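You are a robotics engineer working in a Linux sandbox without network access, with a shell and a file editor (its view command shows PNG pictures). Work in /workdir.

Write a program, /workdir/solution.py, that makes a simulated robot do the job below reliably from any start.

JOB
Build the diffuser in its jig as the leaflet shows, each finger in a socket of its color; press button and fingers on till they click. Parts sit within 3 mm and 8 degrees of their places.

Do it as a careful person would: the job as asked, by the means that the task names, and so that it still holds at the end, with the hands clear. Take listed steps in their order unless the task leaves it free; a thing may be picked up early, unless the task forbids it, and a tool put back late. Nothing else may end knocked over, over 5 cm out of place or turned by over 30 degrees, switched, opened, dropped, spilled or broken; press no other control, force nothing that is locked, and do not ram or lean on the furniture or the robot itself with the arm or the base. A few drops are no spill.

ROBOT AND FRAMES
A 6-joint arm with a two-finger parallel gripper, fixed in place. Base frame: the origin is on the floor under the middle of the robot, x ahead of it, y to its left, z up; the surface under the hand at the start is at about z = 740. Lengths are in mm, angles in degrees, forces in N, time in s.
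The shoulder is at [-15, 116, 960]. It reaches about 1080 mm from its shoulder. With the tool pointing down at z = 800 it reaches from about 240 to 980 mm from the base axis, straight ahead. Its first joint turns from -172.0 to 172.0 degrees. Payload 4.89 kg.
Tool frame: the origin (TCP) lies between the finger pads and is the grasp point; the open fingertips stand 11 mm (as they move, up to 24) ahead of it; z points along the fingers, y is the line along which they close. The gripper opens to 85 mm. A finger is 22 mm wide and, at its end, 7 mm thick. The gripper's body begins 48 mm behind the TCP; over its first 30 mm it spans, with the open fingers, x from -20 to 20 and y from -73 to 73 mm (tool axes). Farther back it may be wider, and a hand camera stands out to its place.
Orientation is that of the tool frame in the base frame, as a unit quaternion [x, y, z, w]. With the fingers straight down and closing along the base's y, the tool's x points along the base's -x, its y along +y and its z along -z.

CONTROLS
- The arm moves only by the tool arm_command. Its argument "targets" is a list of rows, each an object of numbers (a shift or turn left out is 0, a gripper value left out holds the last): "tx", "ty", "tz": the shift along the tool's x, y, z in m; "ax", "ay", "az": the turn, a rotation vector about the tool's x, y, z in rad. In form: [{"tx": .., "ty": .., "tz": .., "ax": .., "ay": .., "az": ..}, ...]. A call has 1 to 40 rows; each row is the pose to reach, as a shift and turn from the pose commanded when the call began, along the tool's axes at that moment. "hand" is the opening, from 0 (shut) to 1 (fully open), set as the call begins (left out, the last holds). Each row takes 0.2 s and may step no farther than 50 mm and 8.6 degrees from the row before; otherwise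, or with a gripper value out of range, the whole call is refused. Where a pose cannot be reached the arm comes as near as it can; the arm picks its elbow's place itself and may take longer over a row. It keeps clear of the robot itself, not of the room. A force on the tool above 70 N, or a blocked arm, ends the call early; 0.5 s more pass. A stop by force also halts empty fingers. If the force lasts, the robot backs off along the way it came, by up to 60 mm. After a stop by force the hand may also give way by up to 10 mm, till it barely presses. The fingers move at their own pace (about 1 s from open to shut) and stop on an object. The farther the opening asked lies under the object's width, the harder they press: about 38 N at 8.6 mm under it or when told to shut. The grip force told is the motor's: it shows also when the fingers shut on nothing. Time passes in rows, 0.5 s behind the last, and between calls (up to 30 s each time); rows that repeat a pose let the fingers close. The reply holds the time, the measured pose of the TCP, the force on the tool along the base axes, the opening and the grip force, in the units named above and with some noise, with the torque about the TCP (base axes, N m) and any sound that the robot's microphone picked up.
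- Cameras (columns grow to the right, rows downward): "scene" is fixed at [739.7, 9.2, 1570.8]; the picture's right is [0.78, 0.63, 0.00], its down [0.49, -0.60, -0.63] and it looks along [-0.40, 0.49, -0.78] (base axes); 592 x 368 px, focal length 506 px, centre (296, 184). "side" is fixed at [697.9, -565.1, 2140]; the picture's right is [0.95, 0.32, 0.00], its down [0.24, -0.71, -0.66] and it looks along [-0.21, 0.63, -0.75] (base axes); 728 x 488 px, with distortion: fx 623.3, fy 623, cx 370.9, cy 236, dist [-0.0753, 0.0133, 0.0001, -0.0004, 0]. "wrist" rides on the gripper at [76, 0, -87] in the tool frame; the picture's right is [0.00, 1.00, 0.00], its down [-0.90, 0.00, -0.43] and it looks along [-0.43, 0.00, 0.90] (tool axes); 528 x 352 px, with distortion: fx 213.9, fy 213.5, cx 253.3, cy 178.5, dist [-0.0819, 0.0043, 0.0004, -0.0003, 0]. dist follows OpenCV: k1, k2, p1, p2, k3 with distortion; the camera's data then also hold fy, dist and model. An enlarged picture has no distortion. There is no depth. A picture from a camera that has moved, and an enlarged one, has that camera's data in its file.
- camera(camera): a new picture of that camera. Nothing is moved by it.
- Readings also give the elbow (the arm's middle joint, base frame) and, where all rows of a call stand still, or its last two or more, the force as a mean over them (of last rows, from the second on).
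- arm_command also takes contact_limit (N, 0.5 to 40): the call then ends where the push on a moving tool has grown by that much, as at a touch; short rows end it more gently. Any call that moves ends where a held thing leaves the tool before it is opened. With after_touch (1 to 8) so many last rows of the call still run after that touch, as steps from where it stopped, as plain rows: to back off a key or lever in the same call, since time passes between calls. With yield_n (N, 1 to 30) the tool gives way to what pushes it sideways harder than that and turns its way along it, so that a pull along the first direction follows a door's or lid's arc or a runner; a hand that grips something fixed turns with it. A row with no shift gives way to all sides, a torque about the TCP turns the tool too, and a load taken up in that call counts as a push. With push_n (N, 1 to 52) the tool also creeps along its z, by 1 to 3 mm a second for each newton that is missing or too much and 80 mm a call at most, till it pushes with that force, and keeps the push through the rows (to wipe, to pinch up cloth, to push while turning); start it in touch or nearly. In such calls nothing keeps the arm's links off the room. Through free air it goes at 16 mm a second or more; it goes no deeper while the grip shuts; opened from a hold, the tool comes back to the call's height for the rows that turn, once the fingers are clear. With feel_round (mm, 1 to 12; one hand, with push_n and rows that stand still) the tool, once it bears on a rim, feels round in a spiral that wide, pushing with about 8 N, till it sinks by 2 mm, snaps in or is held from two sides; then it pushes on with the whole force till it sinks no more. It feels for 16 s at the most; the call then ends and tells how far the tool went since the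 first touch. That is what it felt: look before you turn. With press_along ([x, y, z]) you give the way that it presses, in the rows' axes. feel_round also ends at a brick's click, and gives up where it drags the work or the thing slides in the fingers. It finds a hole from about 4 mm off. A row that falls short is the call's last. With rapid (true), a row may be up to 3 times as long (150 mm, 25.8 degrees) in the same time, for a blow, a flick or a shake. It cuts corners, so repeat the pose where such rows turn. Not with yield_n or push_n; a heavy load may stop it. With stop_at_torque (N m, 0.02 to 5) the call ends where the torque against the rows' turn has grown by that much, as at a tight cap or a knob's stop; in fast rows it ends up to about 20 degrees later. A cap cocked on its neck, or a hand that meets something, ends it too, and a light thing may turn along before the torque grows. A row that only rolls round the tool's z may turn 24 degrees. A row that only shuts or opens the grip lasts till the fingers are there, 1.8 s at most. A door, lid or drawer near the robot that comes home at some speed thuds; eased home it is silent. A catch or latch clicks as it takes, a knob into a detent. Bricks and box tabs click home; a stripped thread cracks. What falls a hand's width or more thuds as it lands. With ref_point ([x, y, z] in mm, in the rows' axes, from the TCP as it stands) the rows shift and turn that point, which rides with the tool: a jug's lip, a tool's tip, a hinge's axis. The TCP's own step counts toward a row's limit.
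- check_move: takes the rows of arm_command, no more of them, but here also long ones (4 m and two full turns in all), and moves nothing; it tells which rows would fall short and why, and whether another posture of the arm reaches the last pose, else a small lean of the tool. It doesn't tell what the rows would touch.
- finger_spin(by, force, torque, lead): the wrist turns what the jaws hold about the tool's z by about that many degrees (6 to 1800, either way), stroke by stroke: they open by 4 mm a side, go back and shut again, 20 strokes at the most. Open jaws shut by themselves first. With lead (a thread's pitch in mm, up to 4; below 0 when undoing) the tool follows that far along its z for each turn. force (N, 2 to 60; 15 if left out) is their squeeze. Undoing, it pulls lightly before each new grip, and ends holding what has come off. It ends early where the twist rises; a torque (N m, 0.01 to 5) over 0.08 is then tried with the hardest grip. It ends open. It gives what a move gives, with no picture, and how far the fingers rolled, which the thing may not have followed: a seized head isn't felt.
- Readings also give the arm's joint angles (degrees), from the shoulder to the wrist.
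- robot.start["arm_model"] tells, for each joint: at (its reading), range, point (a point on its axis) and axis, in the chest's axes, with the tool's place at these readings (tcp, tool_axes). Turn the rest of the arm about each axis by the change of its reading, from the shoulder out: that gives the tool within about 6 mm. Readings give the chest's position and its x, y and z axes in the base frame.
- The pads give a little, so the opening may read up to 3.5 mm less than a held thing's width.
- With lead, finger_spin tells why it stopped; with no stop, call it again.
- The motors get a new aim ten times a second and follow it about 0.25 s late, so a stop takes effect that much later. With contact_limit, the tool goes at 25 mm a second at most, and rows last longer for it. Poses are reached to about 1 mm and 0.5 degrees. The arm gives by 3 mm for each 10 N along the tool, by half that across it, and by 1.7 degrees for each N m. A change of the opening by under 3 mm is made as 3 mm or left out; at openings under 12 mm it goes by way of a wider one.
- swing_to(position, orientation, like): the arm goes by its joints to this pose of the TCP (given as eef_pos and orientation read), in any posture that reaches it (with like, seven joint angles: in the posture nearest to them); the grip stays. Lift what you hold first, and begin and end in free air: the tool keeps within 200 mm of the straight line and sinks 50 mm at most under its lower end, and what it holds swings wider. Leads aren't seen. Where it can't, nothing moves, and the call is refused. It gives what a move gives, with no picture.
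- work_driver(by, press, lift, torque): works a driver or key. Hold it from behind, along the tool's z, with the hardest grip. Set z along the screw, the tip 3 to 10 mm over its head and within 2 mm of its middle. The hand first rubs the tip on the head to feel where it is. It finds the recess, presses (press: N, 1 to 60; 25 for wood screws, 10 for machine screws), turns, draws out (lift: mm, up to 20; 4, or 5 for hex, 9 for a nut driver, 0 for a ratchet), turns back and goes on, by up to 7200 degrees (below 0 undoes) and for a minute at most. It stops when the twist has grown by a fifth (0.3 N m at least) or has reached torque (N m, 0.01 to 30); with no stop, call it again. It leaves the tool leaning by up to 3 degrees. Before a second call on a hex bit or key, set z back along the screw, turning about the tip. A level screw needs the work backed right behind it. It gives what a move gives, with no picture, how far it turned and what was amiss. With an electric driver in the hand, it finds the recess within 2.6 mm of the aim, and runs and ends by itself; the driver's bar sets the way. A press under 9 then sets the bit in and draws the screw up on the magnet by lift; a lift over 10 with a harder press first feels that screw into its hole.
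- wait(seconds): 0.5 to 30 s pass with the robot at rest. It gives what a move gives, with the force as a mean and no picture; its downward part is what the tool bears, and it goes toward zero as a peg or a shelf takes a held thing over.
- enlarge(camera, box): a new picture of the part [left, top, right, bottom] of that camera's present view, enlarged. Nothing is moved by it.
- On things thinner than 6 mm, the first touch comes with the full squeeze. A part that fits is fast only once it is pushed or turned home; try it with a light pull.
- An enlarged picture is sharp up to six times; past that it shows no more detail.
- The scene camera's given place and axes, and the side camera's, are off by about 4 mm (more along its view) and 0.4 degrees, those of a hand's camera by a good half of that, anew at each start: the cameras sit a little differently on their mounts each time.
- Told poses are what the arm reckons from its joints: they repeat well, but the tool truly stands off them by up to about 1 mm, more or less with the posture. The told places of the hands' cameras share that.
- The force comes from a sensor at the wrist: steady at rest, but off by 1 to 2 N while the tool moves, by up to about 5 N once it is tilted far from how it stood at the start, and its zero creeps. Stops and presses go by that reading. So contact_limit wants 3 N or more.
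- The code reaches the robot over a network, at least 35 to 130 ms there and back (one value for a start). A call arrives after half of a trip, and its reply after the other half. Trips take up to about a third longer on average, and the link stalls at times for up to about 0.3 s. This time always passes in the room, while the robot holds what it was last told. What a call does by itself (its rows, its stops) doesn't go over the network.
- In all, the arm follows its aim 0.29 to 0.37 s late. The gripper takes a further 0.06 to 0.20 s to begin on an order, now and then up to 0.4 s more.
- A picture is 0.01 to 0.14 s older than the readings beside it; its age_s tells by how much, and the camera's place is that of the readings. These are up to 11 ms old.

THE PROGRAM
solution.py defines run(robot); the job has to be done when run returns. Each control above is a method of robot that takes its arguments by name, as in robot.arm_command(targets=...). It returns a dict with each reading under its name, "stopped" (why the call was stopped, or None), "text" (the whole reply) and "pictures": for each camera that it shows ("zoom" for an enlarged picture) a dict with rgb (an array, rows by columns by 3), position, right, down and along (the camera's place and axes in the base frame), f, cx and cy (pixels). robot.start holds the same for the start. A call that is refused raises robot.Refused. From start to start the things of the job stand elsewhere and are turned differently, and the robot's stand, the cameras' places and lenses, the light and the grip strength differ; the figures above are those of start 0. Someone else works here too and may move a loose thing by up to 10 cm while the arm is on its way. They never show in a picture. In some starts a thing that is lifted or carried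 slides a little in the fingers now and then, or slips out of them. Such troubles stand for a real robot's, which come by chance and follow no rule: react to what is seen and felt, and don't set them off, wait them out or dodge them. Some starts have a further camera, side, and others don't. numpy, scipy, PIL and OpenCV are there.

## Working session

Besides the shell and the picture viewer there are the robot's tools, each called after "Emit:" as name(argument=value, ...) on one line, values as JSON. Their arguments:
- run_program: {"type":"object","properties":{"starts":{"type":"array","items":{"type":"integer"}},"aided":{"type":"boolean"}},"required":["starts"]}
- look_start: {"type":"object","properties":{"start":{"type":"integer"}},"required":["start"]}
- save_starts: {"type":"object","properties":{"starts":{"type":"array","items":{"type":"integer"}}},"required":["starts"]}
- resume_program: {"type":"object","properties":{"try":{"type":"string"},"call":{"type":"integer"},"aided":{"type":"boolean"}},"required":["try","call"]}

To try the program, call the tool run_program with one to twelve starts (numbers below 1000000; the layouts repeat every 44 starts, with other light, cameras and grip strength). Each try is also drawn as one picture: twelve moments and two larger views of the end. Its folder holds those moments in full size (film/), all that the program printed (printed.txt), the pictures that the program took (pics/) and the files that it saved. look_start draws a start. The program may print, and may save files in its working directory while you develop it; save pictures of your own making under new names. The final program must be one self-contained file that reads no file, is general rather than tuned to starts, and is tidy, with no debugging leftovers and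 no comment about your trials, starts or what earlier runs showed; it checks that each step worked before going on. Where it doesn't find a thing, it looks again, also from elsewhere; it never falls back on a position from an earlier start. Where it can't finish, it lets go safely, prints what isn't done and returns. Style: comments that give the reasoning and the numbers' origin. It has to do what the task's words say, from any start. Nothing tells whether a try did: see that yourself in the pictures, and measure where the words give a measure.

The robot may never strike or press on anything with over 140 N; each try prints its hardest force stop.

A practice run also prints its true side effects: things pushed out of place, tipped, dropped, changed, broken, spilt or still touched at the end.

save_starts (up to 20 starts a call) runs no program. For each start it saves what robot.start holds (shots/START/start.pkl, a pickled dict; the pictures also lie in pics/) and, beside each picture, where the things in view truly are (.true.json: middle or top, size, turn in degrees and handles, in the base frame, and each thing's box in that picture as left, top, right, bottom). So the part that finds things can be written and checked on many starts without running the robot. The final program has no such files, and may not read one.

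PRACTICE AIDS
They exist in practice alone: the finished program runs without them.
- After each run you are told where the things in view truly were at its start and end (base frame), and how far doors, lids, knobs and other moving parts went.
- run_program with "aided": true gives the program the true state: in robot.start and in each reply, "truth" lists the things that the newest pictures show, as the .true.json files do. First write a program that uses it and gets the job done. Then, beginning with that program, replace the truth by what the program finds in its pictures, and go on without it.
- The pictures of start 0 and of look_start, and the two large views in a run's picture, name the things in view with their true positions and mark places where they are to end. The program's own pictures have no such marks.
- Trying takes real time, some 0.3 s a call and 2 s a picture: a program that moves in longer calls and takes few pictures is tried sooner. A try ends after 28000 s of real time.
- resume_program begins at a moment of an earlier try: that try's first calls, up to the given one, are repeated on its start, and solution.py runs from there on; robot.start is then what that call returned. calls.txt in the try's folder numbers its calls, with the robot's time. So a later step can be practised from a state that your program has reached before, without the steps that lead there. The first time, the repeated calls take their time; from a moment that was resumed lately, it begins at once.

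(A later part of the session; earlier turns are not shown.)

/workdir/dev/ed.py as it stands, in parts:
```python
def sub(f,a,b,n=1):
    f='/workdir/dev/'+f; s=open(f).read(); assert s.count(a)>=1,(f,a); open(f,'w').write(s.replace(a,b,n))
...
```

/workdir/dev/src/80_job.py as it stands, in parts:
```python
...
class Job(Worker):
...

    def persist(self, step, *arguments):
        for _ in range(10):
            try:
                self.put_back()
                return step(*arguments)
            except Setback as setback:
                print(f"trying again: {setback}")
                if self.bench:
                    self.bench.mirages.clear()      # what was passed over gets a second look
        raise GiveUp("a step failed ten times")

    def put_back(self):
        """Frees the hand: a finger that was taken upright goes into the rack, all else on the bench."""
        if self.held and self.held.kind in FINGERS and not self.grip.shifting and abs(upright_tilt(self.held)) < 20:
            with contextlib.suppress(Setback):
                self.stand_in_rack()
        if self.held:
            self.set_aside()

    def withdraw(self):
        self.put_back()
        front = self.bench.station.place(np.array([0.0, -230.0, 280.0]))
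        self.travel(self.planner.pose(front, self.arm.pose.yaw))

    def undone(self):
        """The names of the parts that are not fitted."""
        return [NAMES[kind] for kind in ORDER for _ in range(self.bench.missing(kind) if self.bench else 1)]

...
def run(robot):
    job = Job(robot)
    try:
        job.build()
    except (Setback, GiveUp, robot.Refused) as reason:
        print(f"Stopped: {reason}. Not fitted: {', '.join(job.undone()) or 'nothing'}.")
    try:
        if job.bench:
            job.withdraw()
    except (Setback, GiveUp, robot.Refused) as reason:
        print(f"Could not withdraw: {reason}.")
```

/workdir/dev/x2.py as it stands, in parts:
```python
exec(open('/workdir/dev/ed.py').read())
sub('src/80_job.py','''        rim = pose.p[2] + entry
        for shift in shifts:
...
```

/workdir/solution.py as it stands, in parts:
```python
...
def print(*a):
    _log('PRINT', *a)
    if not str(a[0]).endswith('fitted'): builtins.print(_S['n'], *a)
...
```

Emit:
run_program(starts=[2010,2012,2020])

```text
start 2010: the program ran to its end; ended at 148 s after 91 calls; force stops 0; side effects: none; picture: runs/054_start2010/film.png
truly, at the start (base frame, mm): air baffle middle [498.0, 471.0, 752.0], turned 140.0 degrees; face plate middle [465.0, 698.0, 751.0], turned 46.0 degrees; center button middle [368.0, 624.0, 749.0], turned 121.0 degrees; long finger middle [449.0, 542.0, 747.0], turned 126.0 degrees; long finger middle [362.0, 440.0, 747.0], turned -179.0 degrees; long finger middle [771.0, 433.0, 747.0], turned -19.0 degrees; short finger middle [578.0, 388.0, 747.0], turned 155.0 degrees; short finger middle [712.0, 390.0, 747.0], turned -7.0 degrees; short finger middle [401.0, 392.0, 747.0], turned 63.0 degrees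; red gift box left lid wing middle [538.0, 123.0, 741.0], turned to 0.0 degrees (shut 90.0, open 0.0); red gift box lid flap middle [556.0, 257.0, 741.0], turned to -0.0 degrees (shut 90.0, open 0.0); red gift box lid middle [616.0, 197.0, 741.0], turned to -0.0 degrees (shut 90.0, open 0.0); red gift box left back ear middle [597.0, 47.0, 741.0], turned to 0.0 degrees (shut 90.0, open 0.0); red gift box back wall middle [680.0, 133.0, 741.0], turned to -0.0 degrees (shut 90.0, open 0.0); red gift box right lid wing middle [690.0, 276.0, 741.0], turned to 0.0 degrees (shut 90.0, open 0.0)
truly, at the end (base frame, mm): air baffle middle [563.0, 590.0, 809.0], turned 154.0 degrees; face plate middle [563.0, 590.0, 830.0], turned 75.0 degrees; center button middle [368.0, 624.0, 749.0], turned 121.0 degrees; long finger middle [449.0, 542.0, 747.0], turned 126.0 degrees; long finger middle [362.0, 440.0, 747.0], turned -179.0 degrees; long finger middle [771.0, 433.0, 747.0], turned -19.0 degrees; short finger middle [578.0, 388.0, 747.0], turned 155.0 degrees; short finger middle [712.0, 390.0, 747.0], turned -7.0 degrees; short finger middle [401.0, 392.0, 747.0], turned 63.0 degrees; diffuser bowl middle [563.0, 590.0, 796.0], turned -45.0 degrees; red gift box lid flap middle [556.0, 257.0, 741.0], turned to -0.0 degrees (shut 90.0, open 0.0); lamp lens middle [285.0, 687.0, 753.0], turned -45.0 degrees; medium roller middle [336.0, 738.0, 771.0], turned -45.0 degrees; red gift box lid middle [616.0, 197.0, 741.0], turned to -0.0 degrees (shut 90.0, open 0.0); red gift box right lid wing middle [690.0, 276.0, 741.0], turned to 0.0 degrees (shut 90.0, open 0.0); red gift box left lid wing middle [538.0, 123.0, 741.0], turned to 0.0 degrees (shut 90.0, open 0.0)
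truly, parts that move: red gift box left lid wing turns from 90 (shut) to 0 (open) degrees: 0 at the start, 0 to 0 on the way, 0 at the end; red gift box lid flap turns from 90 (shut) to 0 (open) degrees: -0 at the start, -0 to -0 on the way, -0 at the end; red gift box lid turns from 90 (shut) to 0 (open) degrees: -0 at the start, -0 to -0 on the way, -0 at the end; red gift box left back ear turns from 90 (shut) to 0 (open) degrees: 0 at the start, 0 to 0 on the way, 0 at the end; red gift box back wall turns from 90 (shut) to 0 (open) degrees: -0 at the start, -0 to -0 on the way, -0 at the end; red gift box right lid wing turns from 90 (shut) to 0 (open) degrees: 0 at the start, 0 to 0 on the way, 0 at the end; red gift box right back ear turns from 90 (shut) to 0 (open) degrees: 0 at the start, 0 to 0 on the way, 0 at the end
63 DROP plate [-51.   2. 143.] tilt 0
67 trying again: the face plate slipped out of the hand

start 2012: the program ran to its end; ended at 171 s after 96 calls; force stops 0; side effects: none; picture: runs/054_start2012/film.png
truly, at the start (base frame, mm): air baffle middle [232.0, 739.0, 752.0], turned 74.0 degrees; face plate middle [215.0, 552.0, 751.0], turned 163.0 degrees; center button middle [380.0, 484.0, 749.0], turned -5.0 degrees; long finger middle [538.0, 416.0, 747.0], turned 167.0 degrees; long finger middle [578.0, 497.0, 747.0], turned -5.0 degrees; long finger middle [281.0, 432.0, 747.0], turned -134.0 degrees; short finger middle [370.0, 383.0, 747.0], turned -167.0 degrees; short finger middle [474.0, 585.0, 747.0], turned 15.0 degrees; short finger middle [641.0, 570.0, 747.0], turned 142.0 degrees; red gift box lid flap middle [414.0, 328.0, 741.0], turned to -0.0 degrees (shut 90.0, open 0.0); diffuser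 bowl middle [421.0, 661.0, 796.0], turned -45.0 degrees; red gift box right lid wing middle [549.0, 346.0, 741.0], turned to 0.0 degrees (shut 90.0, open 0.0); red gift box lid middle [475.0, 268.0, 741.0], turned to -0.0 degrees (shut 90.0, open 0.0); red gift box left lid wing middle [396.0, 193.0, 741.0], turned to 0.0 degrees (shut 90.0, open 0.0); folding brush middle [660.0, 377.0, 750.0], turned -42.0 degrees; red gift box back wall middle [538.0, 204.0, 741.0], turned to -0.0 degrees (shut 90.0, open 0.0)
truly, at the end (base frame, mm): air baffle middle [421.0, 661.0, 809.0], turned 29.0 degrees; face plate middle [421.0, 661.0, 830.0], turned -45.0 degrees; center button middle [380.0, 484.0, 749.0], turned -5.0 degrees; long finger middle [538.0, 416.0, 747.0], turned 167.0 degrees; long finger middle [578.0, 497.0, 747.0], turned -5.0 degrees; long finger middle [194.0, 382.0, 747.0], turned -17.0 degrees; short finger middle [370.0, 383.0, 747.0], turned -167.0 degrees; short finger middle [474.0, 585.0, 747.0], turned 15.0 degrees; short finger middle [641.0, 570.0, 747.0], turned 142.0 degrees; diffuser bowl middle [421.0, 661.0, 796.0], turned -45.0 degrees; red gift box lid flap middle [414.0, 328.0, 741.0], turned to -0.0 degrees (shut 90.0, open 0.0); lamp lens middle [143.0, 758.0, 753.0], turned -45.0 degrees; medium roller middle [194.0, 809.0, 771.0], turned -45.0 degrees; red gift box lid middle [475.0, 268.0, 741.0], turned to -0.0 degrees (shut 90.0, open 0.0); red gift box right lid wing middle [549.0, 346.0, 741.0], turned to 0.0 degrees (shut 90.0, open 0.0); red gift box left lid wing middle [396.0, 193.0, 741.0], turned to 0.0 degrees (shut 90.0, open 0.0)
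truly, parts that move: red gift box lid flap turns from 90 (shut) to 0 (open) degrees: -0 at the start, -0 to -0 on the way, -0 at the end; red gift box right lid wing turns from 90 (shut) to 0 (open) degrees: 0 at the start, 0 to 0 on the way, 0 at the end; red gift box lid turns from 90 (shut) to 0 (open) degrees: -0 at the start, -0 to -0 on the way, -0 at the end; red gift box left lid wing turns from 90 (shut) to 0 (open) degrees: 0 at the start, 0 to 0 on the way, 0 at the end; red gift box back wall turns from 90 (shut) to 0 (open) degrees: -0 at the start, -0 to -0 on the way, -0 at the end; red gift box right back ear turns from 90 (shut) to 0 (open) degrees: 0 at the start, 0 to 0 on the way, 0 at the end
58 DROP plate [-25. -83. 130.] tilt 0
62 trying again: the face plate slipped out of the hand
67 toppled plate [ -78. -188.   11.] 180 m 1.0
76 trying again: the face plate slipped out of the hand

start 2020: the program ran to its end; ended at 200 s after 111 calls; force stops 0; side effects: none; picture: runs/054_start2020/film.png
truly, at the start (base frame, mm): air baffle middle [397.0, 486.0, 752.0], turned -53.0 degrees; face plate middle [475.0, 743.0, 751.0], turned -48.0 degrees; center button middle [468.0, 408.0, 749.0], turned 32.0 degrees; long finger middle [358.0, 570.0, 747.0], turned -106.0 degrees; long finger middle [775.0, 443.0, 747.0], turned -1.0 degrees; long finger middle [760.0, 588.0, 747.0], turned 151.0 degrees; short finger middle [468.0, 482.0, 747.0], turned 54.0 degrees; short finger middle [655.0, 688.0, 747.0], turned 136.0 degrees; short finger middle [348.0, 649.0, 747.0], turned -28.0 degrees; lamp lens middle [285.0, 687.0, 753.0], turned -45.0 degrees; small roller middle [197.0, 775.0, 771.0], turned -45.0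 degrees; heat dial middle [241.0, 731.0, 748.0], turned -5.0 degrees; medium roller middle [336.0, 738.0, 771.0], turned -45.0 degrees; small roller middle [292.0, 782.0, 771.0], turned -45.0 degrees; medium roller middle [248.0, 826.0, 771.0], turned -45.0 degrees; pin tub middle [130.0, 827.0, 757.0], turned -45.0 degrees
truly, at the end (base frame, mm): air baffle middle [562.0, 590.0, 809.0], turned -59.0 degrees; face plate middle [563.0, 590.0, 830.0], turned -45.0 degrees; center button middle [468.0, 408.0, 749.0], turned 32.0 degrees; long finger middle [358.0, 570.0, 747.0], turned -106.0 degrees; long finger middle [775.0, 443.0, 747.0], turned -1.0 degrees; long finger middle [760.0, 588.0, 747.0], turned 151.0 degrees; short finger middle [468.0, 482.0, 747.0], turned 54.0 degrees; short finger middle [655.0, 688.0, 747.0], turned 136.0 degrees; short finger middle [348.0, 649.0, 747.0], turned -28.0 degrees; diffuser bowl middle [562.0, 590.0, 796.0], turned -46.0 degrees; red gift box lid flap middle [556.0, 257.0, 741.0], turned to -0.0 degrees (shut 90.0, open 0.0); lamp lens middle [285.0, 687.0, 753.0], turned -45.0 degrees; medium roller middle [336.0, 738.0, 771.0], turned -45.0 degrees; red gift box lid middle [616.0, 197.0, 741.0], turned to -0.0 degrees (shut 90.0, open 0.0); red gift box right lid wing middle [690.0, 276.0, 741.0], turned to 0.0 degrees (shut 90.0, open 0.0); red gift box left lid wing middle [538.0, 123.0, 741.0], turned to 0.0 degrees (shut 90.0, open 0.0)
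truly, parts that move: red gift box right lid wing turns from 90 (shut) to 0 (open) degrees: 0 at the start, 0 to 0 on the way, 0 at the end; red gift box lid flap turns from 90 (shut) to 0 (open) degrees: -0 at the start, -0 to -0 on the way, -0 at the end; red gift box right back ear turns from 90 (shut) to 0 (open) degrees: 0 at the start, 0 to 0 on the way, 0 at the end; red gift box lid turns from 90 (shut) to 0 (open) degrees: -0 at the start, -0 to -0 on the way, -0 at the end; red gift box back wall turns from 90 (shut) to 0 (open) degrees: -0 at the start, -0 to -0 on the way, -0 at the end; red gift box left lid wing turns from 90 (shut) to 0 (open) degrees: 0 at the start, 0 to 0 on the way, 0 at the end
59 DROP plate [-17.   4. 149.] tilt 1
63 trying again: the face plate slipped out of the hand
84 toppled plate [-81.  20.  58.] 74 m 1.0
93 trying again: the face plate first had to be freed or turned over
```

```bash
cd /workdir/dev; awk -F'[][]' '{split($2,x," "); if (x[1]>=72 && x[1]<=76) print}' ../runs/054_start2012/log.txt | sed 's/  */ /g' | cut -c1-200 | tail -6; python3 - <<'E'
exec(open('/workdir/dev/ed.py').read())
sub('src/80_job.py','''    def withdraw(self):
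        self.put_back()
''','''    def withdraw(self):
''')
sub('src/80_job.py','''    except (Setback, GiveUp, robot.Refused) as reason:
        print(f"Stopped: {reason}. Not fitted: {', '.join(job.undone()) or 'nothing'}.")
    try:
        if job.bench:
            job.withdraw()
    except (Setback, GiveUp, robot.Refused) as reason:
''','''    except Exception as reason:     # whatever it was, the hand still has to be freed and withdrawn
        print(f"Stopped: {reason}. Not fitted: {', '.join(job.undone()) or 'nothing'}.")
    try:
        if job.bench:
            job.persist(job.withdraw)
    except (GiveUp, robot.Refused) as reason:
''')
sub('src/80_job.py','''    def persist(self, step, *arguments):
        for _ in range(10):
''','''    def persist(self, step, *arguments):
        """Tries a step till it works; each try begins with an empty hand."""
        for _ in range(10):
''')
E
./mk.sh; cp ../solution.py final_d.py; rm -rf src_v7; cp -r src src_v7; wc -l ../solution.py; awk 'length>120' ../solution.py; grep -n -i -E "open\(|pickle|truth|debug|trial|start [0-9]|earlier|TODO|import " ../solution.py; python3 - <<'E'
import ast,re
s=open('/workdir/solution.py').read(); t=ast.parse(s)
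names=[n.name for n in ast.walk(t) if isinstance(n,(ast.FunctionDef,ast.ClassDef))]+[x.id for n in t.body if isinstance(n,ast.Assign) for tt in n.targets for x in ast.walk(tt) if isinstance(x,ast.Name)]
print('unused:',[n for n in set(names) if len(re.findall(r'\b'+n+r'\b',s))<2])
E
```

```text
[ 74 128.5] . {'contact_limit': 4.0} [187.6, 540.8, 811.7] F [-2.9, -1.0, 1.4] w 0.0 13.0 ['stopped in row 10: the held thing left the tool; the commanded pose is now the measured one']
[ 75 131.4] . {'hand': 0.21} [187.6, 541.1, 811.4] F [-2.6, -1.2, 1.6] w 18.0 0.0 []
[ 76 134.5] PRINT trying again: the face plate slipped out of the hand
[ 76 134.5] fit_on_post plate
[ 76 134.5] search plate
[ 76 134.5] survey [217.13 513.5 739.69]
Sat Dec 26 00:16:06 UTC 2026
2144 ../solution.py
20:import contextlib
21:import copy
22:import itertools
23:from dataclasses import dataclass, replace
24:from functools import cached_property, lru_cache, partial
26:import cv2
27:import numpy as np
28:from scipy import ndimage
29:from scipy.optimize import least_squares
30:from scipy.spatial.transform import Rotation
372:        def gaps(trial):
373:            thing = guess.moved(trial)
377:        def errors(trial):
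380:            gap, soft = gaps(trial)[real], span / 3
382:                             trial / freedom)
unused: []
```

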